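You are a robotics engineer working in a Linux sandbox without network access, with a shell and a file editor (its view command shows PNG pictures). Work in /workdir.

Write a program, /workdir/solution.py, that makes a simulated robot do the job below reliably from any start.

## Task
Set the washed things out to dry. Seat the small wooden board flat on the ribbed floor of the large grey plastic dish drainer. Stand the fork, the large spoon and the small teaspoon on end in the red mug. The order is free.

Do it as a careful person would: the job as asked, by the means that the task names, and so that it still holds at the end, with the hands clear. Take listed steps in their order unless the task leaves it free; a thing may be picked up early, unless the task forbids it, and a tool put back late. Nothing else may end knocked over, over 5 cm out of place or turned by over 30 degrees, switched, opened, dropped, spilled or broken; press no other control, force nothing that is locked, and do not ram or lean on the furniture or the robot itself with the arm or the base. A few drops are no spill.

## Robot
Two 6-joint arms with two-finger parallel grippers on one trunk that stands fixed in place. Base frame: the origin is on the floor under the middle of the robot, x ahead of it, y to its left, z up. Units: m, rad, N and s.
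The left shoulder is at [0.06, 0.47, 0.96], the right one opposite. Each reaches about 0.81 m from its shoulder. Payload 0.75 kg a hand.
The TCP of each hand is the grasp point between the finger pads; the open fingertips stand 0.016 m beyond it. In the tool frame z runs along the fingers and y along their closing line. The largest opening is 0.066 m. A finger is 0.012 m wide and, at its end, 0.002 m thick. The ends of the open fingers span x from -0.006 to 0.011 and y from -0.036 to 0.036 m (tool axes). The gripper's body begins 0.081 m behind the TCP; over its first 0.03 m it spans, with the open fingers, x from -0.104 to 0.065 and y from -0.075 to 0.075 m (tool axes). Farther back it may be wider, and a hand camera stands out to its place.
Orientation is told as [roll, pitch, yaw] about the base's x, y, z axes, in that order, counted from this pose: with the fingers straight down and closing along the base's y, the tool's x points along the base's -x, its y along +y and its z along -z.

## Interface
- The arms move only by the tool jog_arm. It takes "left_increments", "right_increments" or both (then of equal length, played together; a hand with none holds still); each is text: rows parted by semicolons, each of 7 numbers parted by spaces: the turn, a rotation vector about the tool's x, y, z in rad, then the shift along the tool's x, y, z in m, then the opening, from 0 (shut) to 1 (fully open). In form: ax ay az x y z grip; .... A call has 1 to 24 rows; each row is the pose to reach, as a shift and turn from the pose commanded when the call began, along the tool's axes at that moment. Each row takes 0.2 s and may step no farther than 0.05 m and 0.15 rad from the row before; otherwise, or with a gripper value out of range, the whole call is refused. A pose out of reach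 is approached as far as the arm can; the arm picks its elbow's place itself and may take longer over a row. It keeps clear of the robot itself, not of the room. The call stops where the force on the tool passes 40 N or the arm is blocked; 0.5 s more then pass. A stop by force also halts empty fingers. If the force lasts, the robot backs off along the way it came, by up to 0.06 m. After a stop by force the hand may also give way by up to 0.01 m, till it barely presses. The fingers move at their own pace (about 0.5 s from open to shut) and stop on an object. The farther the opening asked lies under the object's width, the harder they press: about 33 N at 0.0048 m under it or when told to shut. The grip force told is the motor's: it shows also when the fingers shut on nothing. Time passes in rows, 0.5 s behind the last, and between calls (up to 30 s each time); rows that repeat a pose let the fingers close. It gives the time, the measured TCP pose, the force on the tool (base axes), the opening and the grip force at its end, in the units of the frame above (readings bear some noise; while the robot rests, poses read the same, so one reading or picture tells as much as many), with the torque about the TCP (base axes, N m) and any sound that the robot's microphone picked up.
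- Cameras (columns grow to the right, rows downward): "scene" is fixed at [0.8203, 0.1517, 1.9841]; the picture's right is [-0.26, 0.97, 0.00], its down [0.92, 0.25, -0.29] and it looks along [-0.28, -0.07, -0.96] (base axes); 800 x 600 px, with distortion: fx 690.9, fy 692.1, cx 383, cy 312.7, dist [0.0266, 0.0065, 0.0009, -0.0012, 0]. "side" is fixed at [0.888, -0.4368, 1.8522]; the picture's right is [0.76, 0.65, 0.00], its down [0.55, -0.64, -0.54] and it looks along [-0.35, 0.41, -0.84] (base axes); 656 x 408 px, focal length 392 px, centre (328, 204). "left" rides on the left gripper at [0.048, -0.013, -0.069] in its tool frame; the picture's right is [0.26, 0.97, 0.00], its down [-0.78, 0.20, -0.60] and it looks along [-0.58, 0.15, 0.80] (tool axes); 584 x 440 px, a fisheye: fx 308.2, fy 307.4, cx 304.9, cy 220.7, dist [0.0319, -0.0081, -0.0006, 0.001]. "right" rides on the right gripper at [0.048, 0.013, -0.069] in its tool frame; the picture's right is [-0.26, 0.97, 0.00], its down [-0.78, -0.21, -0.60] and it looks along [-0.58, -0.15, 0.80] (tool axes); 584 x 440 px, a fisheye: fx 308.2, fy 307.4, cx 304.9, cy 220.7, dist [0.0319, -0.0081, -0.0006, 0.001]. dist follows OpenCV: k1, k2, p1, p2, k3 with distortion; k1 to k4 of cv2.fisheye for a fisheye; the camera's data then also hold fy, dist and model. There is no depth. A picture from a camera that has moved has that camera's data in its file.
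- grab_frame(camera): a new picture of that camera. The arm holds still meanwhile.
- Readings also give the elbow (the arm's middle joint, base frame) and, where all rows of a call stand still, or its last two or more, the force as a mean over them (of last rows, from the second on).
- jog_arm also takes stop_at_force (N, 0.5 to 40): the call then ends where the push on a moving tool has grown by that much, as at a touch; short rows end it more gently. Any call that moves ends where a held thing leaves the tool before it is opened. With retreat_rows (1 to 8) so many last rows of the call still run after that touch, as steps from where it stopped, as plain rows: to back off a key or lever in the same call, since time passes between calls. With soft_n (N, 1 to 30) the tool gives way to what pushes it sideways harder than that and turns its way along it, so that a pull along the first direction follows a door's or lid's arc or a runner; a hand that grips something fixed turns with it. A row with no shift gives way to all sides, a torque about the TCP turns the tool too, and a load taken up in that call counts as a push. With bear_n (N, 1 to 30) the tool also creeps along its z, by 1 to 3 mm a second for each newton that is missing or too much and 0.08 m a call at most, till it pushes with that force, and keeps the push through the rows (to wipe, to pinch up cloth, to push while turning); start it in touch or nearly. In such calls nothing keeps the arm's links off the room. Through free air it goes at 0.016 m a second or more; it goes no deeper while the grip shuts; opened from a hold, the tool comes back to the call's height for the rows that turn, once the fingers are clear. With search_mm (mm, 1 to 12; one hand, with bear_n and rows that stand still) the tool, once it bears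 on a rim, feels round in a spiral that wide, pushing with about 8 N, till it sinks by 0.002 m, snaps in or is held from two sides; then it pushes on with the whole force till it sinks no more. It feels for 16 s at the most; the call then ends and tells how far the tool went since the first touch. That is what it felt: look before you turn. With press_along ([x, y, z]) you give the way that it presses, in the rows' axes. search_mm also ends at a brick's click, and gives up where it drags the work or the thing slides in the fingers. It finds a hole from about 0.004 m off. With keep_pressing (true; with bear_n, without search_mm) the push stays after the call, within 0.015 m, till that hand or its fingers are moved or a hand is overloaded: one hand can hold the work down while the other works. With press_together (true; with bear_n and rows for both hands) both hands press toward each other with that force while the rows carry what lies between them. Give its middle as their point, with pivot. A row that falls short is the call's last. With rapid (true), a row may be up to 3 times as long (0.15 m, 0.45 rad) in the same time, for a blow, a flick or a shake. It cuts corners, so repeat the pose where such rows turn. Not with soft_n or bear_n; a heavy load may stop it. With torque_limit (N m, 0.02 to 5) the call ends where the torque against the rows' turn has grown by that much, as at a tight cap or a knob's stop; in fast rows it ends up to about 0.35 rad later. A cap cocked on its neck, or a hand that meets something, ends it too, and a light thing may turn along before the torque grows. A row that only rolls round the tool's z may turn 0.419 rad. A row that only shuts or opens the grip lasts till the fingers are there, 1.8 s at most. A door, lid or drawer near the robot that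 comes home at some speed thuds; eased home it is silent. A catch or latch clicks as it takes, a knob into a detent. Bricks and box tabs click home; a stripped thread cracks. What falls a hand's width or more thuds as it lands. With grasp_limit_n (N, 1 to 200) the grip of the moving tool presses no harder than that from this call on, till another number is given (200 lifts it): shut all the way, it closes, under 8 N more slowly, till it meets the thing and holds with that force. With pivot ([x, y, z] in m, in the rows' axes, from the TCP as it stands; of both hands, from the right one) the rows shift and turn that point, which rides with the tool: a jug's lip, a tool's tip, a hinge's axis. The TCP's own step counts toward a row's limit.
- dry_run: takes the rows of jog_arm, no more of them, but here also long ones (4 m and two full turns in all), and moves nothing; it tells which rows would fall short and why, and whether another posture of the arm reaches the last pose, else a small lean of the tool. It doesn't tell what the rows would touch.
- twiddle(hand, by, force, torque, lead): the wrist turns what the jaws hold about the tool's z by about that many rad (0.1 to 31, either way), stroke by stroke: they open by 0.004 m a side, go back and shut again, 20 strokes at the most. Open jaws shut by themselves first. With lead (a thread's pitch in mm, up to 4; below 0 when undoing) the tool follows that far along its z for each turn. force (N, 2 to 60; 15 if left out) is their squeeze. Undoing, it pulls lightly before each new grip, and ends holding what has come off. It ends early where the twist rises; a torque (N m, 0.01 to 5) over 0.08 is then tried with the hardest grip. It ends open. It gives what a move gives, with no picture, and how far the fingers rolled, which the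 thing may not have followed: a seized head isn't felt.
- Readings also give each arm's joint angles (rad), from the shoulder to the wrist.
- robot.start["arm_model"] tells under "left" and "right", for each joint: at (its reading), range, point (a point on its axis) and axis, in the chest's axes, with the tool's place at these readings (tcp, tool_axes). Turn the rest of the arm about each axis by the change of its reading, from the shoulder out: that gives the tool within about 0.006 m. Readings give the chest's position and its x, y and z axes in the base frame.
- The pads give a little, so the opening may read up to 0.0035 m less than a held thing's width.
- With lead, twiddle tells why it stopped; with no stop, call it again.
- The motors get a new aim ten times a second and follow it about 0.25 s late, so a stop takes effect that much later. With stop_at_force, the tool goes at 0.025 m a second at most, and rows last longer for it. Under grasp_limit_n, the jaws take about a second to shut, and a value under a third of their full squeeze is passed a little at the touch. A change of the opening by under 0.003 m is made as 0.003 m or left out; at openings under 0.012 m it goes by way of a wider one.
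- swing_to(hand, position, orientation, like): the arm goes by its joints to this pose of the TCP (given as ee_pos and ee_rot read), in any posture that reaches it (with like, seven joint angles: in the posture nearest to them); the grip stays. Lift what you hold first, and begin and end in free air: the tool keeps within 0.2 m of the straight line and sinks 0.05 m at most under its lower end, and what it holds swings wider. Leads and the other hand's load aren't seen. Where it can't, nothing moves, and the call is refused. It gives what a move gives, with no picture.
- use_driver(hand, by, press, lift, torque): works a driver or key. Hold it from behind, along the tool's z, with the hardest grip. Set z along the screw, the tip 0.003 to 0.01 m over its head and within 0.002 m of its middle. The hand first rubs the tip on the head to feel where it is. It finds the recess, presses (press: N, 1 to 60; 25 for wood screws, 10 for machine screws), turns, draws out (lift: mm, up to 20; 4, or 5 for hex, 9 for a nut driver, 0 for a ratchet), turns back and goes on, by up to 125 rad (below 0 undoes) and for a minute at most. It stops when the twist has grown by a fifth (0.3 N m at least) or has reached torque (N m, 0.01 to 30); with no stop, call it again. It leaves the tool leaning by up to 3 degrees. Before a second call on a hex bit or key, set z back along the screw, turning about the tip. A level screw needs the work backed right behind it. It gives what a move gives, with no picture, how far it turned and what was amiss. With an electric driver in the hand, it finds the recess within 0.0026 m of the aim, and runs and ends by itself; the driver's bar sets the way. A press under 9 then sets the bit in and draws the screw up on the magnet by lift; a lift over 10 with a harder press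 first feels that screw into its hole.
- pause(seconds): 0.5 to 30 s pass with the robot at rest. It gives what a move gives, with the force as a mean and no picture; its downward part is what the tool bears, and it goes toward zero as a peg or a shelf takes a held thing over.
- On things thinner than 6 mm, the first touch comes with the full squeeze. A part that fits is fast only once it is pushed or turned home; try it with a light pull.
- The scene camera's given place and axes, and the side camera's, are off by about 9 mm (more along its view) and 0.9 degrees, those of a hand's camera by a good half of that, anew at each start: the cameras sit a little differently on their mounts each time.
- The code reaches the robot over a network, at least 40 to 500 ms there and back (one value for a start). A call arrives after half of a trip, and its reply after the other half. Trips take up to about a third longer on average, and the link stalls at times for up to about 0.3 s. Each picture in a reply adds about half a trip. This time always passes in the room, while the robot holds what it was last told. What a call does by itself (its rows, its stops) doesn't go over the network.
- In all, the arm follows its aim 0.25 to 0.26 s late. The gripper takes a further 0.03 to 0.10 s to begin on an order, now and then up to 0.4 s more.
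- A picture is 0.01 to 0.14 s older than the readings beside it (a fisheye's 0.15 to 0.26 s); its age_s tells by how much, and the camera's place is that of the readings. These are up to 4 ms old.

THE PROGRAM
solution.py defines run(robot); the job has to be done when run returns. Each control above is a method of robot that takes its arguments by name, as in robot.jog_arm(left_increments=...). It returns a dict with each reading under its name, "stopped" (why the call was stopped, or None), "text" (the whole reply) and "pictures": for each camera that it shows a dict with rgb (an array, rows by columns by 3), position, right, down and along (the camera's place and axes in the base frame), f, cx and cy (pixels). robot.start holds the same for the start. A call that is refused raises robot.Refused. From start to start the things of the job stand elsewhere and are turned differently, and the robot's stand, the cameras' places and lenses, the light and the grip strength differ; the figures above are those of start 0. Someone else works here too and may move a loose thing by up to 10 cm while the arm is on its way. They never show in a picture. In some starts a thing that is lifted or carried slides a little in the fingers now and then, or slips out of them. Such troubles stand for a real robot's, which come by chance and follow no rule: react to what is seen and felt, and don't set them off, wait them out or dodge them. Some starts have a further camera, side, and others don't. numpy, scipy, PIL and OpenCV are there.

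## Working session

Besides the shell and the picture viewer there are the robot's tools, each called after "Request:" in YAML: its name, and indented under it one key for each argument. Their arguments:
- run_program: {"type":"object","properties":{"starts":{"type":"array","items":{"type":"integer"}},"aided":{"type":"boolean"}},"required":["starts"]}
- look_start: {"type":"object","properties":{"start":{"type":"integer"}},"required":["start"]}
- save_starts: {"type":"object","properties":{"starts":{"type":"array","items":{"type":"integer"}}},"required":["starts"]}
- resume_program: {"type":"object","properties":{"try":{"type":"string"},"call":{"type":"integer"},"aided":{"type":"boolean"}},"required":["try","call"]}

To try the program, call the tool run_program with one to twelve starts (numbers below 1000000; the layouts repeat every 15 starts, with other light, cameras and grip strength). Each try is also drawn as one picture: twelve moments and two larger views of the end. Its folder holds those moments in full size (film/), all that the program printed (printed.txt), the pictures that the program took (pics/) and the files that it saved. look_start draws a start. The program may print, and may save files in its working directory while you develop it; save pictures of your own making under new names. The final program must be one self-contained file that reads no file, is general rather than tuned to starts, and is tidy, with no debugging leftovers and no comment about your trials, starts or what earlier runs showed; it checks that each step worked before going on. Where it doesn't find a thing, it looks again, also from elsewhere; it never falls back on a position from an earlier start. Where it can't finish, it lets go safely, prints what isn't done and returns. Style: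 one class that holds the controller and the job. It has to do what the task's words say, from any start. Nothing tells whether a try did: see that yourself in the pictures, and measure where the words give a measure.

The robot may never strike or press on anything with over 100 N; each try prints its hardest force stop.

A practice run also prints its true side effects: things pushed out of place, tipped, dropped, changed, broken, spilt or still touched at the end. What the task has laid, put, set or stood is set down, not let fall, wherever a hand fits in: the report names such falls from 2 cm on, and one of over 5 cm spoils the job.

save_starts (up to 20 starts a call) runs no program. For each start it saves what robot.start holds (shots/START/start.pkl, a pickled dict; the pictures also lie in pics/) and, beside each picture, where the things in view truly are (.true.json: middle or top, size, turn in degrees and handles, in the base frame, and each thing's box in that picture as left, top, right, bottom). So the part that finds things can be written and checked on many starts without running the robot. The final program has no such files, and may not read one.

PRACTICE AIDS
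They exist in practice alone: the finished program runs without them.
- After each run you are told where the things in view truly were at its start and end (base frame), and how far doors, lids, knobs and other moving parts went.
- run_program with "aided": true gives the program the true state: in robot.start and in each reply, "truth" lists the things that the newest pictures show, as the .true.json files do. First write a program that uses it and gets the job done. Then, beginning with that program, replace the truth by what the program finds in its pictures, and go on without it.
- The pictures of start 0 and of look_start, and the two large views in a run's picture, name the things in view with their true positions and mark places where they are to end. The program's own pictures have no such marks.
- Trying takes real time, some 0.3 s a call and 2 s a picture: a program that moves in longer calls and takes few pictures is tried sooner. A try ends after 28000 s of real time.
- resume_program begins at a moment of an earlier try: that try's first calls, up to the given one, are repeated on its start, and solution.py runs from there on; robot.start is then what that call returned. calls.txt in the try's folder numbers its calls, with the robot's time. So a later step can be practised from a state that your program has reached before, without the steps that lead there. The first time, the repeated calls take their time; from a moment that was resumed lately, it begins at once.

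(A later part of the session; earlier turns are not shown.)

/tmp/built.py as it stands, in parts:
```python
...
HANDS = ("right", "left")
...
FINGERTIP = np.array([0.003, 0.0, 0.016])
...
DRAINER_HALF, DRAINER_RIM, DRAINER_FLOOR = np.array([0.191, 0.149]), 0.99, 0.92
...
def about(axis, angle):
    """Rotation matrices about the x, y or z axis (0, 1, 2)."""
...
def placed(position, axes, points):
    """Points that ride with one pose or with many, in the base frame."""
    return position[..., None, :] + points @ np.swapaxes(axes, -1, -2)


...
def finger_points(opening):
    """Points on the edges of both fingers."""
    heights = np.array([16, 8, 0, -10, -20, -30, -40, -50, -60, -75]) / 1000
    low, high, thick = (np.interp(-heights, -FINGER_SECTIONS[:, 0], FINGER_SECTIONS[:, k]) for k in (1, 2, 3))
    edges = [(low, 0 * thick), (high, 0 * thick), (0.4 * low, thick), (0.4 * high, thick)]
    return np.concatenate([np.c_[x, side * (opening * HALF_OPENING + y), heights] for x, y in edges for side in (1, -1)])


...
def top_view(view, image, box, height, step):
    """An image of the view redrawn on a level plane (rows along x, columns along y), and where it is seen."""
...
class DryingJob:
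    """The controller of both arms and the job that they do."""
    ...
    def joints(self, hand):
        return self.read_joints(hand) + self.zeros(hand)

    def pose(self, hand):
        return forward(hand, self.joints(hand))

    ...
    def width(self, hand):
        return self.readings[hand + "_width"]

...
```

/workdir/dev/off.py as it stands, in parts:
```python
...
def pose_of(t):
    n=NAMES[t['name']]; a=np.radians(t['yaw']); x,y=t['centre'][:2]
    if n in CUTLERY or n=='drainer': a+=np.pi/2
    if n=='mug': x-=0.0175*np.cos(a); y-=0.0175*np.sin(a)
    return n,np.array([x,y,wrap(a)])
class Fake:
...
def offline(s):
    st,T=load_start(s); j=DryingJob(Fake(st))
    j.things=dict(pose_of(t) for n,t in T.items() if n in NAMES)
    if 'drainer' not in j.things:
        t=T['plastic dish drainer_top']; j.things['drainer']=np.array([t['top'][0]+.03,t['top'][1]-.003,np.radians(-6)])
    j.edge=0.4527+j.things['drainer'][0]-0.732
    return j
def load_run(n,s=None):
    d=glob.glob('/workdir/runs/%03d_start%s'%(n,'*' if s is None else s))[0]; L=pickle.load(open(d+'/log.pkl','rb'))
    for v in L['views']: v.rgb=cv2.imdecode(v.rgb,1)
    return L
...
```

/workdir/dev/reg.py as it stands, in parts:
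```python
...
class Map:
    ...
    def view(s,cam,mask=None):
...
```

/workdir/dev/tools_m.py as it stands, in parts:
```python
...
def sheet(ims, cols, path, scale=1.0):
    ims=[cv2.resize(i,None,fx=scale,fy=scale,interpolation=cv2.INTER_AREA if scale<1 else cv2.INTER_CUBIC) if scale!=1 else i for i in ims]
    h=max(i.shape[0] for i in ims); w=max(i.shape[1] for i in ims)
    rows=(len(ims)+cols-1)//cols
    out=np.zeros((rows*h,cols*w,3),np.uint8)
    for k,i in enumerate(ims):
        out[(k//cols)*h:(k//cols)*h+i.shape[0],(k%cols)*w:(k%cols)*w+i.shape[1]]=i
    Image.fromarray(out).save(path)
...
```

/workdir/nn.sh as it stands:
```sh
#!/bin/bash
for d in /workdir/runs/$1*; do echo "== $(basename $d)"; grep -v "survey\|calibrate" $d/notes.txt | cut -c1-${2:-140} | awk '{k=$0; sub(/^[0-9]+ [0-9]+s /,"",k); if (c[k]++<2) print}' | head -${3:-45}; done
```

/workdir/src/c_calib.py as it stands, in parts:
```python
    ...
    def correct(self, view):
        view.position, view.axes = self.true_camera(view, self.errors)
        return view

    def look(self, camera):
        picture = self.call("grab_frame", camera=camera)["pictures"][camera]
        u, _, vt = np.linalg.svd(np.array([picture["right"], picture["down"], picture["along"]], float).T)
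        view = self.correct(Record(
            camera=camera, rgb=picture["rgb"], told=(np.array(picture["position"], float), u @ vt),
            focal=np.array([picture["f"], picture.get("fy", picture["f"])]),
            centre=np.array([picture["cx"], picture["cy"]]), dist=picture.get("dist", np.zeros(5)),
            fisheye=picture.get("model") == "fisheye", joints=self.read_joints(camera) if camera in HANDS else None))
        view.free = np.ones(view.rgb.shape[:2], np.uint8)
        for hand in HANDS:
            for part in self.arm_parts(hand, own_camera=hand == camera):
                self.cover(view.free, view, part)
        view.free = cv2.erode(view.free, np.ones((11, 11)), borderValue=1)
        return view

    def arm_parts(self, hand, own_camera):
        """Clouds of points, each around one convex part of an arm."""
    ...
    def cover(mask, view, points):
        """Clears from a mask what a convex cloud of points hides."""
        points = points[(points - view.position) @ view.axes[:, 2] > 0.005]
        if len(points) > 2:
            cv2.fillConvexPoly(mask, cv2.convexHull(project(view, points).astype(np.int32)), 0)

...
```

```bash
cd /workdir; ls runs; ./nn.sh 021 150 60; cat dev/tools_m.py; cat t_.py | head -30
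```

```text
002_start0
003_start0
004_start0
004_start3
004_start6
005_start0
006_start0
007_start0
008_start0
009_start0
010_start0
011_start0
012_start0
013_start0
014_start0
015_start0
016_start0
017_start0
018_start0
019_start16
019_start17
019_start18
019_start29
020_start18
021_start16
021_start17
021_start18
021_start20
021_start29
== 021_start16
36 62s draw board (0.0, 0.0, 0.46, 0.0, 0.038)
54 90s pinch  (-0.024, 0.0, 1.571, 0.0, 0.026, 0.009)
64 108s lay 
64 108s   laying [0.    0.01  0.8   0.3   0.008 0.005]
67 113s    board entry [0.682, 0.314, 1.07] 46 1.018 dev [-3.  2. -1.] -12.3
70 118s    board down [0.713, 0.312, 0.973] 46 0.921 dev [-3.  3. -2.] 6.8
73 123s    board low [0.733, 0.316, 0.924] 0 0.92  -7.1
77 129s    board out [0.733, 0.316, 0.924] 0 0.92  -5.7
80 134s take large spoon (1.0, 0.117, 0.6, 0.0, 0.0, 1.0, 0.017)
89 149s stand 
89 149s   insertion [-0.2    0.12   0.015  1.     0.029  0.777]
96 159s    large spoon hover [0.537, -0.189, 1.095] 85 1.003 dev [-10.   3.  -0.] low 1.010 tilt 83 5.2
104 171s    large spoon lowered [0.541, -0.188, 0.998] 85 0.905 dev [-10.   3.  -1.] low 0.913 tilt 84 8.1
109 176s    large spoon left [0.551, -0.185, 0.996] 76 0.905  0.1
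113 184s    standing [('large spoon', 76, 0.905)]
114 187s take teaspoon (1.0, 0.117, -0.1, 0.0, 0.0, 0.0, 0.028)
121 198s stand 
121 198s   insertion [-1.2    0.12  -0.015  0.     0.01   2.091]
122 200s STOP stopped in row 5 (right hand): the held thing left the tool; the commanded pose is now the measured one
122 200s Trying anew: stopped in row 5 (right hand): the held thing left the tool; the commanded pose is now the measured one
127 209s    standing [('large spoon', 76, 0.905)]
127 209s take teaspoon (1.0, 0.117, -0.3, 0.0, 0.0, 0.0, 0.019)
129 217s Trying anew: the teaspoon has moved
131 220s take teaspoon (1.0, 0.117, -0.5, 3.142, -0.12, 0.0, 0.03)
138 232s put_down 
148 253s take teaspoon (1.0, 0.117, 0.2, 0.0, 0.0, 0.0, 0.03)
155 263s   insertion [-0.4    0.12  -0.005  0.     0.019  1.142]
160 270s    teaspoon hover [0.514, -0.196, 1.07] 83 1.002 dev [-7.  3. -4.] low 1.008 tilt 83 -2.3
168 281s    teaspoon lowered [0.519, -0.195, 0.973] 84 0.905 dev [-6.  3. -5.] low 0.910 tilt 84 7.0
173 286s    teaspoon left [0.535, -0.192, 0.97] 71 0.905  -2.4
177 293s    standing [('large spoon', 75, 0.905), ('teaspoon', 71, 0.905)]
178 297s take fork (1.0, 0.117, 0.2, 0.0, 0.0, 0.0, 0.03)
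185 306s   insertion [ 0.4   -0.12  -0.015  0.     0.017  0.936]
191 315s    fork hover [0.505, -0.215, 1.1] 97 1.003 dev [-5. -0. -6.] low 1.008 tilt 83 -0.6
199 327s    fork lowered [0.502, -0.218, 1.002] 98 0.905 dev [-6. -1. -6.] low 0.910 tilt 83 6.8
204 331s    fork left [0.532, -0.169, 0.992] 60 0.905  -4.7
209 340s    standing [('large spoon', 75, 0.905), ('teaspoon', 72, 0.905), ('fork', 60, 0.905)]
209 340s END cpu 24 [ 0.541  0.63  -1.047 -0.389 -0.058  2.63 ] [-0.164  0.723 -1.044  2.181  2.419  0.01 ]
== 021_start17
37 60s draw board (1.0, 0.0, 0.38, 0.0, 0.024)
55 87s pinch  (-0.012, -0.17, 1.571, 1.0, 0.026, 0.008)
66 108s lay 
66 108s   laying [0.    0.01  0.8   0.3   0.028 0.009]
69 112s    board entry [0.684, 0.321, 1.067] 46 1.015 dev [ 2. -3.  4.] -2.2
74 118s    board down [0.715, 0.318, 0.97] 45 0.92 dev [ 2. -2.  4.] 6.2
77 125s    board low [0.729, 0.317, 0.924] 0 0.92  -7.4
81 130s    board out [0.729, 0.317, 0.924] 0 0.92  -10.4
83 132s take teaspoon (1.0, 0.117, -0.4, 3.142, 0.0, 0.0, 0.021)
89 141s Trying anew: the fingers missed the teaspoon
94 148s take teaspoon (1.0, 0.117, -0.5, 0.0, -0.12, 0.0, 0.02)
100 157s Trying anew: the fingers missed the teaspoon
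105 166s take teaspoon (1.0, 0.117, -0.4, 3.142, -0.12, 0.0, 0.018)
112 177s put_down 
121 197s take fork (1.0, 0.117, 0.2, 0.0, 0.0, 0.0, 0.03)
128 207s stand 
128 207s   insertion [0.4   0.12  0.015 0.    0.021 0.779]
135 215s    fork hover [0.521, -0.187, 1.094] 85 0.997 dev [-10.  -5.   8.] low 1.009 tilt 83 -6.1
143 226s    fork lowered [0.524, -0.183, 1.003] 85 0.905 dev [-11.  -5.   6.] low 0.919 tilt 84 11.1
148 230s    fork left [0.491, -0.233, 0.988] 124 0.905  -1.6
152 238s    standing [('fork', 124, 0.905)]
153 243s take teaspoon (1.0, 0.117, 0.2, 0.0, 0.0, 0.0, 0.03)
160 253s stand 
160 253s   insertion [-0.4    0.12  -0.01   0.     0.016  1.292]
166 260s    teaspoon hover [0.501, -0.202, 1.089] 83 1.021 dev [12. -8. -4.] low 1.009 tilt 83 0.9
174 271s    teaspoon lowered [0.514, -0.201, 0.986] 95 0.918 dev [12. -9.  3.] low 0.909 tilt 83 6.2
179 276s    teaspoon left [0.496, -0.211, 0.967] 120 0.905  -2.9
183 282s    standing [('fork', 119, 0.905), ('teaspoon', 121, 0.905)]
183 282s END cpu 28 [-0.262  0.556 -0.724 -2.108  2.193  3.01 ] [ 0.326  0.872 -1.223 -2.626 -0.051  2.565]
== 021_start18
37 58s draw board (0.0, 0.0, 0.54, 0.0, 0.028)
52 81s pinch  (-0.036, 0.0, 1.571, 0.0, 0.026, 0.008)
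64 98s lay 
64 98s   laying [0.2   0.01  0.8   0.15  0.028 0.012]
67 103s    board entry [0.682, 0.311, 1.068] 46 1.022 dev [-2.  2. -1.] -8.3
72 109s    board down [0.712, 0.312, 0.966] 46 0.92 dev [-2.  2. -2.] 2.2
75 113s    board low [0.729, 0.32, 0.924] 0 0.92  -4.3
79 118s    board out [0.729, 0.32, 0.924] 0 0.92  -8.3
81 120s take large spoon (1.0, 0.165, 0.8, 0.0, 0.0, 0.0, 0.015)
87 129s Trying anew: the large spoon has moved
93 139s take teaspoon (1.0, 0.117, 0.0, 0.0, 0.0, 0.0, 0.019)
102 150s stand 
102 150s   insertion [0.2   0.24  0.005 0.    0.014 1.388]
108 159s    teaspoon hover [0.499, -0.176, 1.076] 76 1.01 dev [ 1.  2. -2.] low 1.009 tilt 76 -3.4
116 169s    teaspoon lowered [0.503, -0.172, 0.974] 76 0.908 dev [ 0.  1. -2.] low 0.908 tilt 76 7.4
121 173s    teaspoon left [0.505, -0.168, 0.971] 73 0.905  -3.6
125 180s    standing [('teaspoon', 73, 0.905)]
126 187s take fork (1.0, 0.117, 0.1, 0.0, 0.0, 0.0, 0.03)
133 196s stand 
133 196s   insertion [ 0.2    0.12  -0.01   0.     0.018  1.277]
138 202s    fork hover [0.484, -0.19, 1.106] 83 1.009 dev [-3.  2. -2.] low 1.011 tilt 83 -0.7
146 212s    fork lowered [0.488, -0.185, 1.004] 83 0.907 dev [-5.  1. -3.] low 0.911 tilt 83 6.8
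151 216s    fork left [0.505, -0.169, 0.992] 61 0.905  -3.3
155 223s    standing [('teaspoon', 63, 0.905), ('fork', 61, 0.905)]
155 223s END cpu 29 [-1.776  0.187 -0.652  3.97   2.023 -0.09 ] [ 0.841  0.621 -0.799 -2.115  1.402  2.628]
== 021_start20
36 70s draw board (1.0, 0.0, 0.46, 0.0, 0.038)
53 100s pinch  (0.0, 0.0, 1.571, 0.0, 0.023, 0.006)
63 119s lay 
63 119s   laying [0.    0.02  0.68  0.15  0.028 0.003]
66 124s    board entry [0.698, 0.216, 1.055] 39 1.009 dev [2. 3. 4.] 6.3
71 132s    board down [0.728, 0.216, 0.965] 39 0.92 dev [2. 2. 5.] 3.1
74 137s    board low [0.734, 0.217, 0.942] 15 0.92  -5.5
78 143s    board out [0.726, 0.217, 0.924] 0 0.92  -8.1
81 150s take teaspoon (1.0, 0.117, 0.2, 0.0, 0.0, 0.0, 0.03)
89 164s stand 
89 164s   insertion [-0.4    0.12   0.015  0.     0.021  0.922]
96 173s    teaspoon hover [0.518, -0.313, 1.073] 83 1.006 dev [-5.  2.  6.] low 1.012 tilt 83 -3.9
104 187s    teaspoon lowered [0.522, -0.314, 0.973] 83 0.905 dev [-5.  2.  6.] low 0.912 tilt 83 7.6
109 193s    teaspoon left [0.522, -0.315, 0.972] 83 0.905  -2.5
113 202s    standing [('teaspoon', 83, 0.905)]
114 206s take large spoon (0.0, 0.117, 0.2, 0.0, 0.0, 0.0, 0.016)
122 219s stand 
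122 219s   insertion [-0.4    0.12   0.     0.     0.018  1.243]
128 230s    large spoon hover [0.509, -0.312, 1.112] 84 1.02 dev [12.  1.  4.] low 1.010 tilt 83 6.7
136 244s    large spoon lowered [0.514, -0.313, 1.01] 84 0.918 dev [12.  2.  4.] low 0.908 tilt 83 6.5
141 249s    large spoon left [0.514, -0.31, 0.987] 59 0.904  -0.8
145 259s    standing [('teaspoon', 61, 0.905), ('large spoon', 59, 0.904)]
146 263s take fork (0.0, 0.117, 0.4, 0.0, 0.0, 0.0, 0.03)
148 265s Trying anew: the fork has moved
151 270s    standing [('teaspoon', 61, 0.905), ('large spoon', 59, 0.904)]
152 274s take fork (0.0, 0.117, 0.7, 0.0, -0.12, 0.0, 0.03)
159 286s   insertion [-0.4   -0.12  -0.015  0.     0.026  0.837]
165 296s    fork hover [0.479, -0.309, 1.107] 97 1.009 dev [ 5. -1.  3.] low 1.007 tilt 83 -8.3
173 310s    fork lowered [0.47, -0.308, 1.008] 88 0.91 dev [ 2. -1.  0.] low 0.910 tilt 83 7.3
178 314s    fork left [0.51, -0.317, 0.995] 63 0.906  -8.7
183 324s    standing [('teaspoon', 63, 0.905), ('large spoon', 61, 0.904), ('fork', 63, 0.906)]
183 324s END cpu 18 [ 0.734 -0.169  0.426 -0.914  1.493 -0.916] [-0.585 -1.752  2.125  1.389  0.908 -2.38 ]
== 021_start29
36 56s draw board (0.0, 0.0, 0.46, 0.0, 0.033)
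51 78s pinch  (0.0, 0.0, 1.571, 0.0, 0.026, 0.011)
62 94s lay 
62 94s   laying [0.    0.02  0.68  0.15  0.028 0.003]
65 100s    board entry [0.738, 0.368, 1.06] 39 1.015 dev [ 4. -6. -3.] -8.7
70 106s    board down [0.767, 0.367, 0.966] 39 0.92 dev [ 4. -5. -4.] 3.8
73 110s    board low [0.77, 0.368, 0.942] 16 0.92  -5.3
77 114s    board out [0.765, 0.37, 0.924] 0 0.92  -8.1
80 119s take teaspoon (1.0, 0.117, 0.4, 0.0, 0.0, 1.0, 0.014)
87 131s stand 
87 131s   insertion [-0.2    0.12   0.015  1.     0.028  0.609]
93 138s    teaspoon hover [0.656, -0.181, 1.071] 83 1.003 dev [-6. -8.  4.] low 1.011 tilt 83 0.9
101 149s    teaspoon lowered [0.659, -0.181, 0.973] 83 0.905 dev [-5. -8.  3.] low 0.912 tilt 83 7.9
106 152s    teaspoon left [0.66, -0.18, 0.972] 81 0.905  -0.8
110 160s    standing [('teaspoon', 81, 0.905)]
111 162s take large spoon (0.0, 0.117, 0.7, 0.0, 0.0, 1.0, 0.03)
117 171s Trying anew: the fingers missed the large spoon
123 182s    standing [('teaspoon', 81, 0.905)]
124 184s take large spoon (0.0, 0.117, 0.6, 0.0, 0.0, 1.0, 0.03)
130 193s Trying anew: the fingers missed the large spoon
137 206s take large spoon (0.0, 0.117, 0.6, 0.0, 0.0, 0.0, 0.03)
151 225s take large spoon (0.0, 0.117, 0.6, 0.0, 0.0, 0.0, 0.03)
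158 234s stand 
158 234s   insertion [ 0.2    0.12  -0.005  0.     0.016  1.027]
166 245s    large spoon hover [0.641, -0.185, 1.099] 82 1.007 dev [ 4. -5.  3.] low 1.006 tilt 83 2.7
174 255s    large spoon lowered [0.644, -0.182, 1.004] 83 0.912 dev [ 4. -6.  3.] low 0.911 tilt 83 5.9
179 259s    large spoon left [0.656, -0.181, 0.986] 59 0.903  2.6
183 265s    standing [('teaspoon', 61, 0.905), ('large spoon', 59, 0.903)]
184 268s take fork (1.0, 0.117, 0.2, 0.0, 0.0, 0.0, 0.03)
191 277s   insertion [-0.6   -0.12  -0.015  0.     0.021  0.876]
197 285s    fork hover [0.617, -0.181, 1.114] 97 1.017 dev [ 8. -8. -3.] low 1.009 tilt 83 0.8
205 295s    fork lowered [0.611, -0.181, 1.011] 97 0.913 dev [ 9. -9. -4.] low 0.905 tilt 83 3.1
210 299s    fork left [0.653, -0.199, 0.995] 65 0.905  -4.7
215 306s    standing [('teaspoon', 66, 0.905), ('large spoon', 66, 0.901), ('fork', 65, 0.905)]
215 306s END cpu 18 [-2.286 -0.171 -0.226  3.371  2.37  -0.341] [-0.844  0.286 -0.405  0.147 -2.258 -3.465]
import pickle, json, numpy as np, cv2
from PIL import Image
def sheet(ims, cols, path, scale=1.0):
    ims=[cv2.resize(i,None,fx=scale,fy=scale,interpolation=cv2.INTER_AREA if scale<1 else cv2.INTER_CUBIC) if scale!=1 else i for i in ims]
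    h=max(i.shape[0] for i in ims); w=max(i.shape[1] for i in ims)
    rows=(len(ims)+cols-1)//cols
    out=np.zeros((rows*h,cols*w,3),np.uint8)
    for k,i in enumerate(ims):
        out[(k//cols)*h:(k//cols)*h+i.shape[0],(k%cols)*w:(k%cols)*w+i.shape[1]]=i
    Image.fromarray(out).save(path)
import sys; sys.path.insert(0,'/workdir/dev')
def load_start(s):
    st=pickle.load(open(f'/workdir/shots/{s}/start.pkl','rb'))
    T={}
    for c in st['pictures']:
        for t in json.load(open(f'/workdir/shots/{s}/pics/000_{c}.true.json'))['things']:
            T[t['name']+('_top' if 'top' in t else '')]=t
    return st,T
import tools_m
from off import *
f=lambda k: tuple(round(float(x),3) for x in k)
for s in range(15):
  o=[]
  for d in ([0,0],[.1,0],[.07,-.07]):
    j=offline(s); j.things['board'][:2]+=d; t=time.time()
    j.readings=load_run(18)['log'][2][2] if s==0 and d==[0,0] else R; R=j.readings
    p=j.plan_drawing(); t=time.time()-t
    o.append(('%.1fs'%t,(p.hand[0],f(p.shift[:2]),f(p.kind[::2])) if p else None))
  print(s,*o)
```

```bash
cd /workdir; cat > t_.py <<'E'
import tools_m
from off import *
for s,rs in ((17,[(83,92),(94,101),(105,113)]),(29,[(111,118),(124,131),(137,146),(151,159)])):
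  L=load_run(21,s)
  for a,b in rs:
    print('--',s)
    for k in range(a,b):
        c,kw,o,tag=L['log'][k]
        if c=='grab_frame': continue
        j=DryingJob(Fake(o)); j.errors=L['errors']; p,A=j.pose('right')
        F=placed(p,A,finger_points(j.width('right')/.066))
        n=len(kw.get('right_increments','').split(';'))
        print(k,c,n,'tip',(p+A@FINGERTIP)*1000//1,'low %.1f'%(F[:,2].min()*1000),'w %.4f'%j.width('right'),np.array(o['right_contact_force']),j.joints('right'))
    v=[v for v in L['views'] if a<=v.n<b][-1]; nm=v.tag.split(' ',1)[1]
    print(nm,pose_of(v.truth[nm])[1], v.truth[nm]['centre'])
    v=[v for v in L['views'] if b-1<=v.n][0]; print('  after',pose_of(v.truth[nm])[1], v.truth[nm]['centre'])
E
python t_.py
```

```text
-- 17
84 swing_to 1 tip [ 646. -300.  955.] low 952.3 w 0.0659 [-22.8  -6.7  -5.2] [ 0.273  0.652  0.94   0.031  1.152 -0.085]
86 jog_arm 5 tip [ 659. -293.  912.] low 908.9 w 0.0332 [-15.8  -5.1   0.5] [ 0.276  0.736  0.935  0.036  1.071 -0.085]
88 jog_arm 5 tip [ 662. -294.  904.] low 901.7 w 0.0332 [18.2  6.8 14.5] [ 0.276  0.736  0.963  0.033  1.028 -0.085]
89 jog_arm 3 tip [ 663. -295.  905.] low 901.8 w 0.0000 [10.9  1.6 10.1] [ 0.274  0.736  0.964  0.031  1.022 -0.087]
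90 jog_arm 3 tip [ 662. -296.  901.] low 898.1 w 0.0259 [-5.6 -3.3  3.5] [ 0.274  0.741  0.964  0.029  1.028 -0.083]
91 jog_arm 7 tip [ 645. -298.  948.] low 945.6 w 0.0259 [ 3.1 -0.1 -7.7] [ 0.276  0.668  0.931  0.031  1.159 -0.08 ]
teaspoon [ 0.613 -0.311 -2.793] [0.613, -0.311, 0.904]
  after [ 0.61  -0.298 -2.775] [0.61, -0.298, 0.904]
-- 17
95 swing_to 1 tip [ 642. -291.  954.] low 948.1 w 0.0659 [-21.1  -5.2  -1.6] [0.234 0.56  1.146 0.223 0.967 2.9  ]
97 jog_arm 5 tip [ 656. -280.  914.] low 909.9 w 0.0335 [-21.6  -5.9  -0.8] [0.248 0.649 1.128 0.225 0.888 2.896]
99 jog_arm 5 tip [ 657. -280.  907.] low 902.0 w 0.0335 [-0.4 -0.7 10. ] [0.248 0.654 1.149 0.234 0.855 2.873]
100 jog_arm 3 tip [ 657. -279.  905.] low 901.9 w 0.0000 [3.7 0.7 8.9] [0.246 0.656 1.153 0.244 0.848 2.866]
teaspoon [ 0.61  -0.298 -2.775] [0.61, -0.298, 0.904]
  after [ 0.605 -0.288 -2.67 ] [0.605, -0.288, 0.904]
-- 17
106 swing_to 1 tip [ 638. -277.  955.] low 948.6 w 0.0659 [-24.1  -6.7  -4.6] [ 0.253  0.684  0.888  0.214  1.213 -0.28 ]
108 jog_arm 5 tip [ 649. -266.  913.] low 909.1 w 0.0332 [-8.5 -2.9  1.9] [ 0.267  0.757  0.895  0.216  1.127 -0.289]
110 jog_arm 5 tip [ 650. -265.  902.] low 897.5 w 0.0332 [14.4  2.9 12.1] [ 0.267  0.764  0.922  0.223  1.09  -0.298]
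111 jog_arm 3 tip [ 650. -266.  901.] low 897.3 w 0.0127 [6.2 0.4 8.2] [ 0.266  0.764  0.926  0.223  1.087 -0.3  ]
112 jog_arm 7 tip [ 636. -274.  948.] low 945.2 w 0.0127 [-2.7 -0.5 -9.2] [ 0.257  0.694  0.888  0.216  1.218 -0.275]
teaspoon [ 0.605 -0.288 -2.67 ] [0.605, -0.288, 0.904]
  after [ 0.6   -0.503  1.169] [0.6, -0.503, 0.904]
-- 29
111 swing_to 1 tip [ 323. -472. 1128.] low 1127.7 w 0.0658 [ 8.  -0.3  5. ] [-0.002 -0.286  1.589 -0.006  1.819 -0.008]
112 swing_to 1 tip [529. -36. 948.] low 943.2 w 0.0658 [-15.6 -24.6  -3.6] [ 0.923  0.774  0.851  2.527 -1.155 -2.032]
114 jog_arm 5 tip [551. -36. 913.] low 907.9 w 0.0329 [-16.3 -19.7  -0.7] [ 0.89   0.863  0.802  2.532 -1.099 -2.038]
116 jog_arm 4 tip [554. -35. 907.] low 901.8 w 0.0329 [10.6 17.8 11.4] [ 0.892  0.864  0.832  2.497 -1.06  -2.011]
117 jog_arm 3 tip [554. -35. 906.] low 901.4 w 0.0244 [7.3 9.2 9.4] [ 0.892  0.864  0.834  2.495 -1.059 -2.006]
large spoon [ 0.576 -0.036  3.107] [0.576, -0.036, 0.904]
  after [ 0.569 -0.037  3.089] [0.569, -0.037, 0.904]
-- 29
124 swing_to 1 tip [ 322. -472. 1125.] low 1125.6 w 0.0660 [ 1.7  0.5 -4.7] [-0.002 -0.284  1.595 -0.004  1.823  0.003]
125 swing_to 1 tip [523. -35. 951.] low 947.4 w 0.0660 [-17.8 -25.4  -6.1] [ 0.906  0.824  0.703  2.646 -1.282 -2.12 ]
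127 jog_arm 5 tip [543. -36. 913.] low 908.7 w 0.0331 [-18.1 -21.9  -2.8] [ 0.878  0.908  0.673  2.644 -1.226 -2.121]
129 jog_arm 5 tip [547. -37. 905.] low 900.5 w 0.0331 [16.  22.4  8.3] [ 0.878  0.903  0.72   2.612 -1.175 -2.088]
130 jog_arm 3 tip [547. -37. 905.] low 900.8 w 0.0243 [11.  16.1  6.2] [ 0.878  0.901  0.722  2.616 -1.174 -2.09 ]
large spoon [ 0.569 -0.037  3.089] [0.569, -0.037, 0.904]
  after [ 0.563 -0.041  3.089] [0.563, -0.041, 0.904]
-- 29
137 swing_to 1 tip [ 323. -472. 1127.] low 1127.6 w 0.0660 [8.4 0.4 4.7] [ 0.    -0.282  1.586 -0.007  1.825  0.003]
138 swing_to 1 tip [518. -39. 952.] low 947.7 w 0.0660 [-14.8 -19.8  -3. ] [ 0.909  0.786  0.773 -0.503  1.256  1.038]
140 jog_arm 5 tip [539. -41. 911.] low 906.5 w 0.0330 [-17.  -21.4  -1.6] [ 0.882  0.861  0.773 -0.519  1.179  1.059]
141 jog_arm 2 tip [539. -39. 912.] low 908.1 w 0.0330 [ 2.5  4.8 -0.9] [ 0.882  0.863  0.764 -0.513  1.177  1.053]
143 jog_arm 5 tip [540. -39. 908.] low 903.2 w 0.0328 [17.2 23.9  6.3] [ 0.882  0.847  0.816 -0.529  1.128  1.08 ]
144 jog_arm 3 tip [539. -40. 907.] low 902.4 w 0.0247 [3.8 4.  1.4] [ 0.882  0.847  0.818 -0.529  1.13   1.081]
145 jog_arm 3 tip [538. -40. 906.] low 901.7 w 0.0267 [5.5 8.5 2.3] [ 0.882  0.847  0.818 -0.524  1.135  1.08 ]
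large spoon [ 0.563 -0.041  3.089] [0.563, -0.041, 0.904]
  after [ 0.559 -0.04   3.089] [0.559, -0.04, 0.904]
-- 29
151 swing_to 1 tip [ 323. -470. 1128.] low 1128.1 w 0.0657 [9.1 1.6 5. ] [-0.003 -0.284  1.586  0.007  1.821 -0.008]
152 swing_to 1 tip [514. -38. 951.] low 947.4 w 0.0657 [-13.9 -22.1  -3.4] [ 0.918  0.77   0.806 -0.513  1.24   1.059]
154 jog_arm 5 tip [535. -39. 915.] low 911.3 w 0.0326 [-16.5 -21.   -1.3] [ 0.887  0.843  0.792 -0.517  1.168  1.067]
156 jog_arm 5 tip [538. -39. 903.] low 899.1 w 0.0326 [ 8.9 13.  11.6] [ 0.889  0.854  0.818 -0.543  1.134  1.085]
157 jog_arm 3 tip [538. -39. 904.] low 900.3 w 0.0129 [ 5.9  8.7 10.2] [ 0.887  0.852  0.818 -0.541  1.134  1.083]
158 jog_arm 7 tip [513. -38. 943.] low 939.1 w 0.0127 [ 0.3 -1.5 -9.5] [ 0.916  0.788  0.794 -0.503  1.252  1.048]
large spoon [ 0.559 -0.04   3.089] [0.559, -0.04, 0.904]
  after [ 0.641 -0.185  0.663] [0.641, -0.185, 1.099]
```

```bash
cd /workdir
cat > t_.py <<'E'
import tools_m
from off import *
ims=[]
for s in range(15):
    j=offline(s); print(s,' '.join('%s %s'%(n[:3],np.round(p,2)) for n,p in sorted(j.things.items())))
    ims.append(j.robot.start['pictures']['scene']['rgb'])
sheet([ims[k] for k in (0,1,3,5,8,14)],3,'/tmp/a.png',0.8)
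E
python t_.py
```

```text
0 boa [0.52 0.02 0.1 ] dra [ 0.73  0.31 -0.1 ] for [ 0.52 -0.44 -3.11] lar [ 0.56 -0.1   0.21] mug [ 0.54 -0.21 -1.9 ] tea [ 0.51 -0.32  0.  ]
1 boa [0.54 0.04 2.79] dra [ 0.73  0.31 -0.1 ] for [ 0.54 -0.42 -0.49] lar [ 0.52 -0.1   0.  ] mug [ 0.52 -0.19 -2.91] tea [ 0.56 -0.3   2.9 ]
2 boa [ 0.52  0.04 -0.52] dra [ 0.73  0.31 -0.1 ] for [ 0.52 -0.45 -2.22] lar [ 0.64 -0.1  -2.95] mug [ 0.51 -0.21  0.  ] tea [ 0.61 -0.31 -2.79]
3 boa [0.56 0.04 1.24] dra [ 0.73  0.31 -0.1 ] for [ 0.56 -0.46 -0.82] lar [ 0.54 -0.09  0.14] mug [ 0.49 -0.18  0.09] tea [ 0.62 -0.29 -0.07]
4 boa [0.56 0.09 1.78] dra [ 0.73  0.36 -0.1 ] for [ 0.54 -0.48 -2.91] lar [ 0.56 -0.06 -2.9 ] mug [ 0.59 -0.19  1.71] tea [ 0.53 -0.29 -0.24]
5 boa [ 0.58 -0.07  3.07] dra [ 0.73  0.21 -0.1 ] for [ 0.65 -0.43 -1.94] lar [ 0.59 -0.18 -3.05] mug [ 0.5  -0.31 -0.49] tea [ 0.52 -0.46  2.62]
6 boa [0.52 0.01 1.59] dra [ 0.73  0.31 -0.1 ] for [ 0.54 -0.44  2.43] lar [ 0.52 -0.1   0.  ] mug [ 0.62 -0.21  2.86] tea [ 0.6  -0.32 -0.1 ]
7 boa [0.54 0.06 1.73] dra [ 0.73  0.36 -0.1 ] for [ 0.5  -0.5   2.44] lar [ 0.53 -0.06 -0.16] mug [ 0.57 -0.16  0.02] tea [ 0.62 -0.27  2.88]
8 boa [0.54 0.09 1.33] dra [ 0.73  0.36 -0.1 ] for [ 0.51 -0.38  0.65] lar [ 0.52 -0.05  0.  ] mug [ 0.59 -0.17 -0.12] tea [ 0.53 -0.27  2.95]
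9 boa [ 0.52  0.09 -0.1 ] dra [ 0.73  0.36 -0.1 ] for [ 0.49 -0.46  1.26] lar [ 0.52 -0.05  0.  ] mug [ 0.66 -0.17  2.55] tea [ 0.5  -0.25  0.79]
10 boa [0.53 0.03 2.43] dra [ 0.73  0.31 -0.1 ] for [ 0.51 -0.48 -2.51] lar [ 0.52 -0.1   0.  ] mug [ 0.58 -0.18 -0.28] tea [ 0.63 -0.33 -1.61]
11 boa [ 0.52  0.04 -2.62] dra [ 0.73  0.31 -0.1 ] for [ 0.53 -0.52  2.44] lar [ 0.62 -0.16  1.55] mug [ 0.52 -0.14  2.58] tea [ 0.5  -0.33 -0.82]
12 boa [ 0.58  0.08 -2.55] dra [ 0.73  0.36 -0.1 ] for [ 0.55 -0.44 -2.79] lar [ 0.52 -0.05  0.  ] mug [ 0.57 -0.16 -0.16] tea [ 0.51 -0.27  0.  ]
13 boa [0.52 0.02 2.64] dra [ 0.73  0.31 -0.1 ] for [ 0.62 -0.49 -2.74] lar [ 0.59 -0.11 -0.16] mug [ 0.59 -0.23 -2.98] tea [ 0.61 -0.36  2.32]
14 boa [ 0.57  0.1  -0.07] dra [ 0.78  0.36 -0.1 ] for [ 0.57 -0.47  0.44] lar [ 0.58 -0.04  3.11] mug [ 0.64 -0.19  1.22] tea [ 0.58 -0.33 -0.89]
```

View /tmp/a.png

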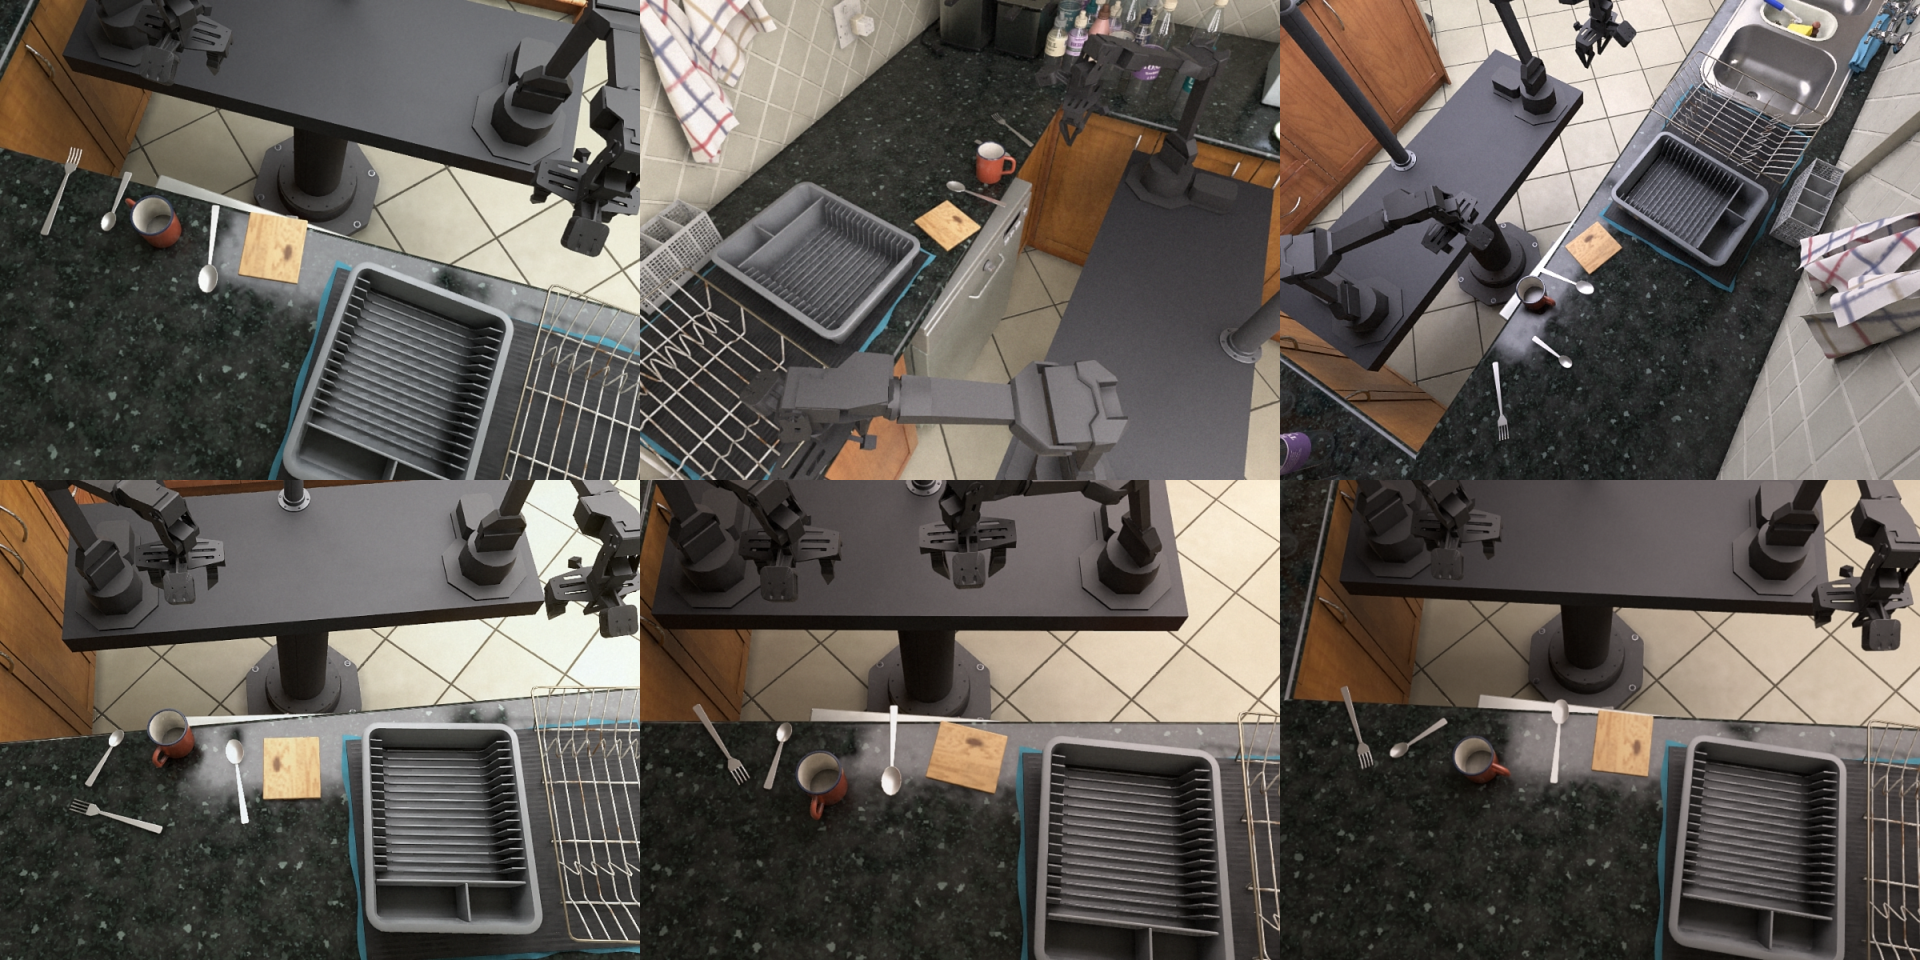

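```bash
cd /workdir; cat >> dev/off.py <<'E'
def remask(v,L):
    "recompute the free mask of a logged view"
    j=DryingJob(Fake(v.readings)); j.errors=L['errors']; j.things=dict(v.things); j.edge=v.edge; j.standing=dict(v.standing); j.load=dict(v.load)
    j.correct(v); j.mask(v); return j
E
python - <<'E'
s=open('/workdir/src/c_calib.py').read()
s=s.replace('''        view.free = np.ones(view.rgb.shape[:2], np.uint8)
        for hand in HANDS:
            for part in self.arm_parts(hand, own_camera=hand == camera):
                self.cover(view.free, view, part)
        view.free = cv2.erode(view.free, np.ones((11, 11)), borderValue=1)
        return view
''','''        return self.mask(view)

    def mask(self, view):
        """Marks in a view what the arms don't hide."""
        view.free = np.ones(view.rgb.shape[:2], np.uint8)
        for hand in HANDS:
            for part in self.arm_parts(hand, own_camera=hand == view.camera):
                self.cover(view.free, view, part)
        view.free = cv2.erode(view.free, np.ones((11, 11)), borderValue=1)
        return view
''')
open('/workdir/src/c_calib.py','w').write(s)
E
cat > t_.py <<'E'
import tools_m
from off import *
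ims=[]
L=load_run(21,17)
print([(v.n,v.camera,v.tag) for v in L['views']])
for v in L['views']:
    if v.n in (38,41,85,87,122,124,126,132,134,135,146,147):
        remask(v,L); im=v.rgb.copy(); c,_=cv2.findContours(v.free,cv2.RETR_LIST,cv2.CHAIN_APPROX_NONE); cv2.drawContours(im,c,-1,(0,255,0),1)
        cv2.putText(im,'%d %s %s'%(v.n,v.camera,v.tag),(5,15),0,.5,(255,255,0)); ims.append(cv2.resize(im,(584,440)))
sheet(ims,3,'/tmp/a.png',1)
E
python t_.py
```

```text
[(3, 'scene', 'calibrate '), (5, 'right', 'calibrate '), (7, 'right', 'calibrate '), (9, 'right', 'calibrate '), (12, 'right', 'calibrate '), (14, 'right', 'calibrate '), (17, 'right', 'calibrate '), (19, 'right', 'calibrate '), (22, 'left', 'calibrate '), (24, 'left', 'calibrate '), (26, 'left', 'calibrate '), (28, 'left', 'calibrate '), (31, 'left', 'calibrate '), (33, 'left', 'calibrate '), (35, 'left', 'calibrate '), (37, 'scene', 'survey '), (40, 'left', 'draw board'), (42, 'left', 'draw board'), (55, 'scene', 'survey '), (61, 'scene', 'pinch '), (63, 'scene', 'pinch '), (68, 'scene', 'board entry'), (69, 'left', 'board entry'), (74, 'scene', 'board down'), (77, 'scene', 'board low'), (80, 'left', 'board out'), (81, 'scene', 'board out'), (83, 'scene', 'survey '), (85, 'right', 'take teaspoon'), (87, 'right', 'take teaspoon'), (94, 'scene', 'survey '), (96, 'right', 'take teaspoon'), (98, 'right', 'take teaspoon'), (105, 'scene', 'survey '), (107, 'right', 'take teaspoon'), (109, 'right', 'take teaspoon'), (120, 'scene', 'survey '), (123, 'right', 'take fork'), (125, 'right', 'take fork'), (133, 'left', 'stand '), (134, 'right', 'fork hover'), (135, 'scene', 'fork hover'), (143, 'scene', 'fork lowered'), (146, 'left', 'fork left'), (147, 'right', 'fork left'), (148, 'scene', 'fork left'), (152, 'scene',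 'survey '), (155, 'right', 'take teaspoon'), (157, 'right', 'take teaspoon'), (164, 'left', 'stand '), (165, 'right', 'teaspoon hover'), (166, 'scene', 'teaspoon hover'), (174, 'scene', 'teaspoon lowered'), (177, 'left', 'teaspoon left'), (178, 'right', 'teaspoon left'), (179, 'scene', 'teaspoon left'), (183, 'scene', 'survey ')]
```

View /tmp/a.png

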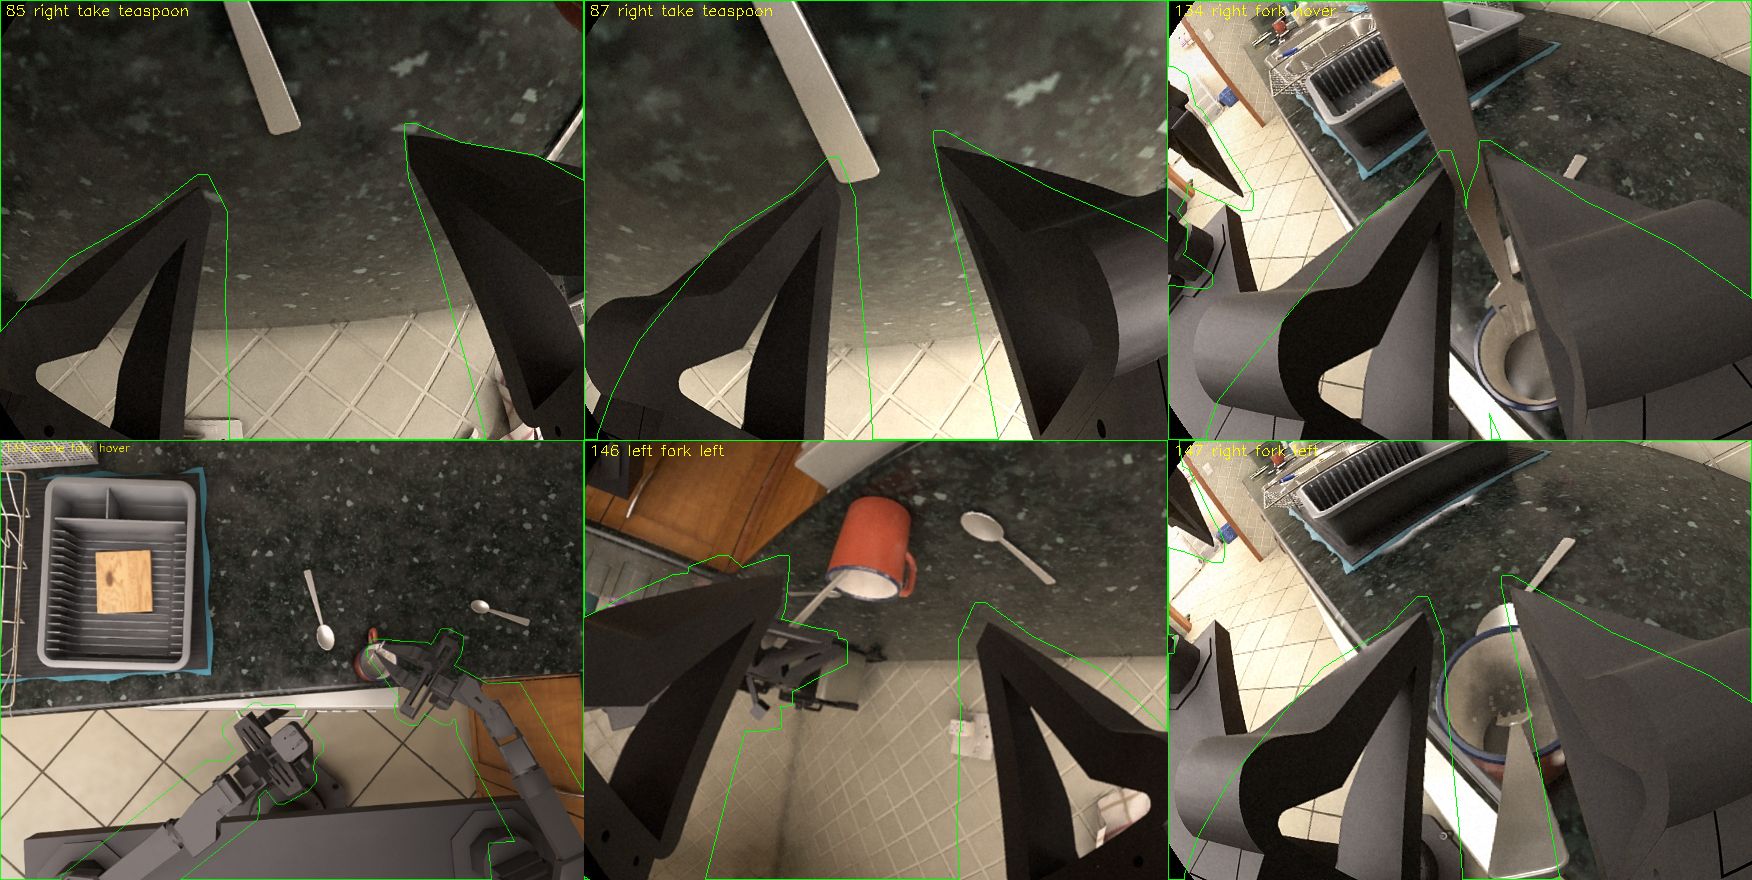

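```bash
cd /workdir; cat > t_.py <<'E'
import tools_m
from off import *
ims=[]
for s in (16,17,29):
    L=load_run(21,s); v=[v for v in L['views'] if v.tag.startswith('survey')][0]; j=remask(v,L)
    d=pose_of(v.truth['drainer'])[1]
    im,seen=top_view(v,v.rgb,(d[0]-.25,d[0]+.25,d[1]-.2,d[1]+.2),.99,.001); im=im.copy()
    P=placed(np.r_[d[:2],0],about(2,d[2]),np.array([[1,1,0],[1,-1,0],[-1,-1,0],[-1,1,0]])*np.r_[DRAINER_HALF,0])
    cv2.polylines(im,[(((P[:,:2]-[d[0]-.25,d[1]-.2])/.001)[:,::-1]).astype(np.int32)],True,(0,255,0))
    ims.append(im)
    print(v.position,{k:(t['size']) for k,t in v.truth.items()})
sheet(ims,3,'/tmp/a.png',1.3)
E
python t_.py
```

```text
[0.34  0.204 2.   ] {'board': [0.135, 0.12, 0.008], 'drainer': [0.2, 0.25], 'teaspoon': [0.028, 0.135, 0.008], 'fork': [0.024, 0.195, 0.008], 'large spoon': [0.038, 0.185, 0.008], 'mug': [0.115, 0.08, 0.092]}
[ 0.455 -0.019  2.062] {'board': [0.135, 0.12, 0.008], 'drainer': [0.2, 0.25], 'teaspoon': [0.028, 0.135, 0.008], 'fork': [0.024, 0.195, 0.008], 'large spoon': [0.038, 0.185, 0.008], 'mug': [0.115, 0.08, 0.092]}
[0.385 0.822 1.843] {'board': [0.135, 0.12, 0.008], 'drainer': [0.2, 0.25], 'teaspoon': [0.028, 0.135, 0.008], 'fork': [0.024, 0.195, 0.008], 'large spoon': [0.038, 0.185, 0.008], 'mug': [0.115, 0.08, 0.092]}
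```

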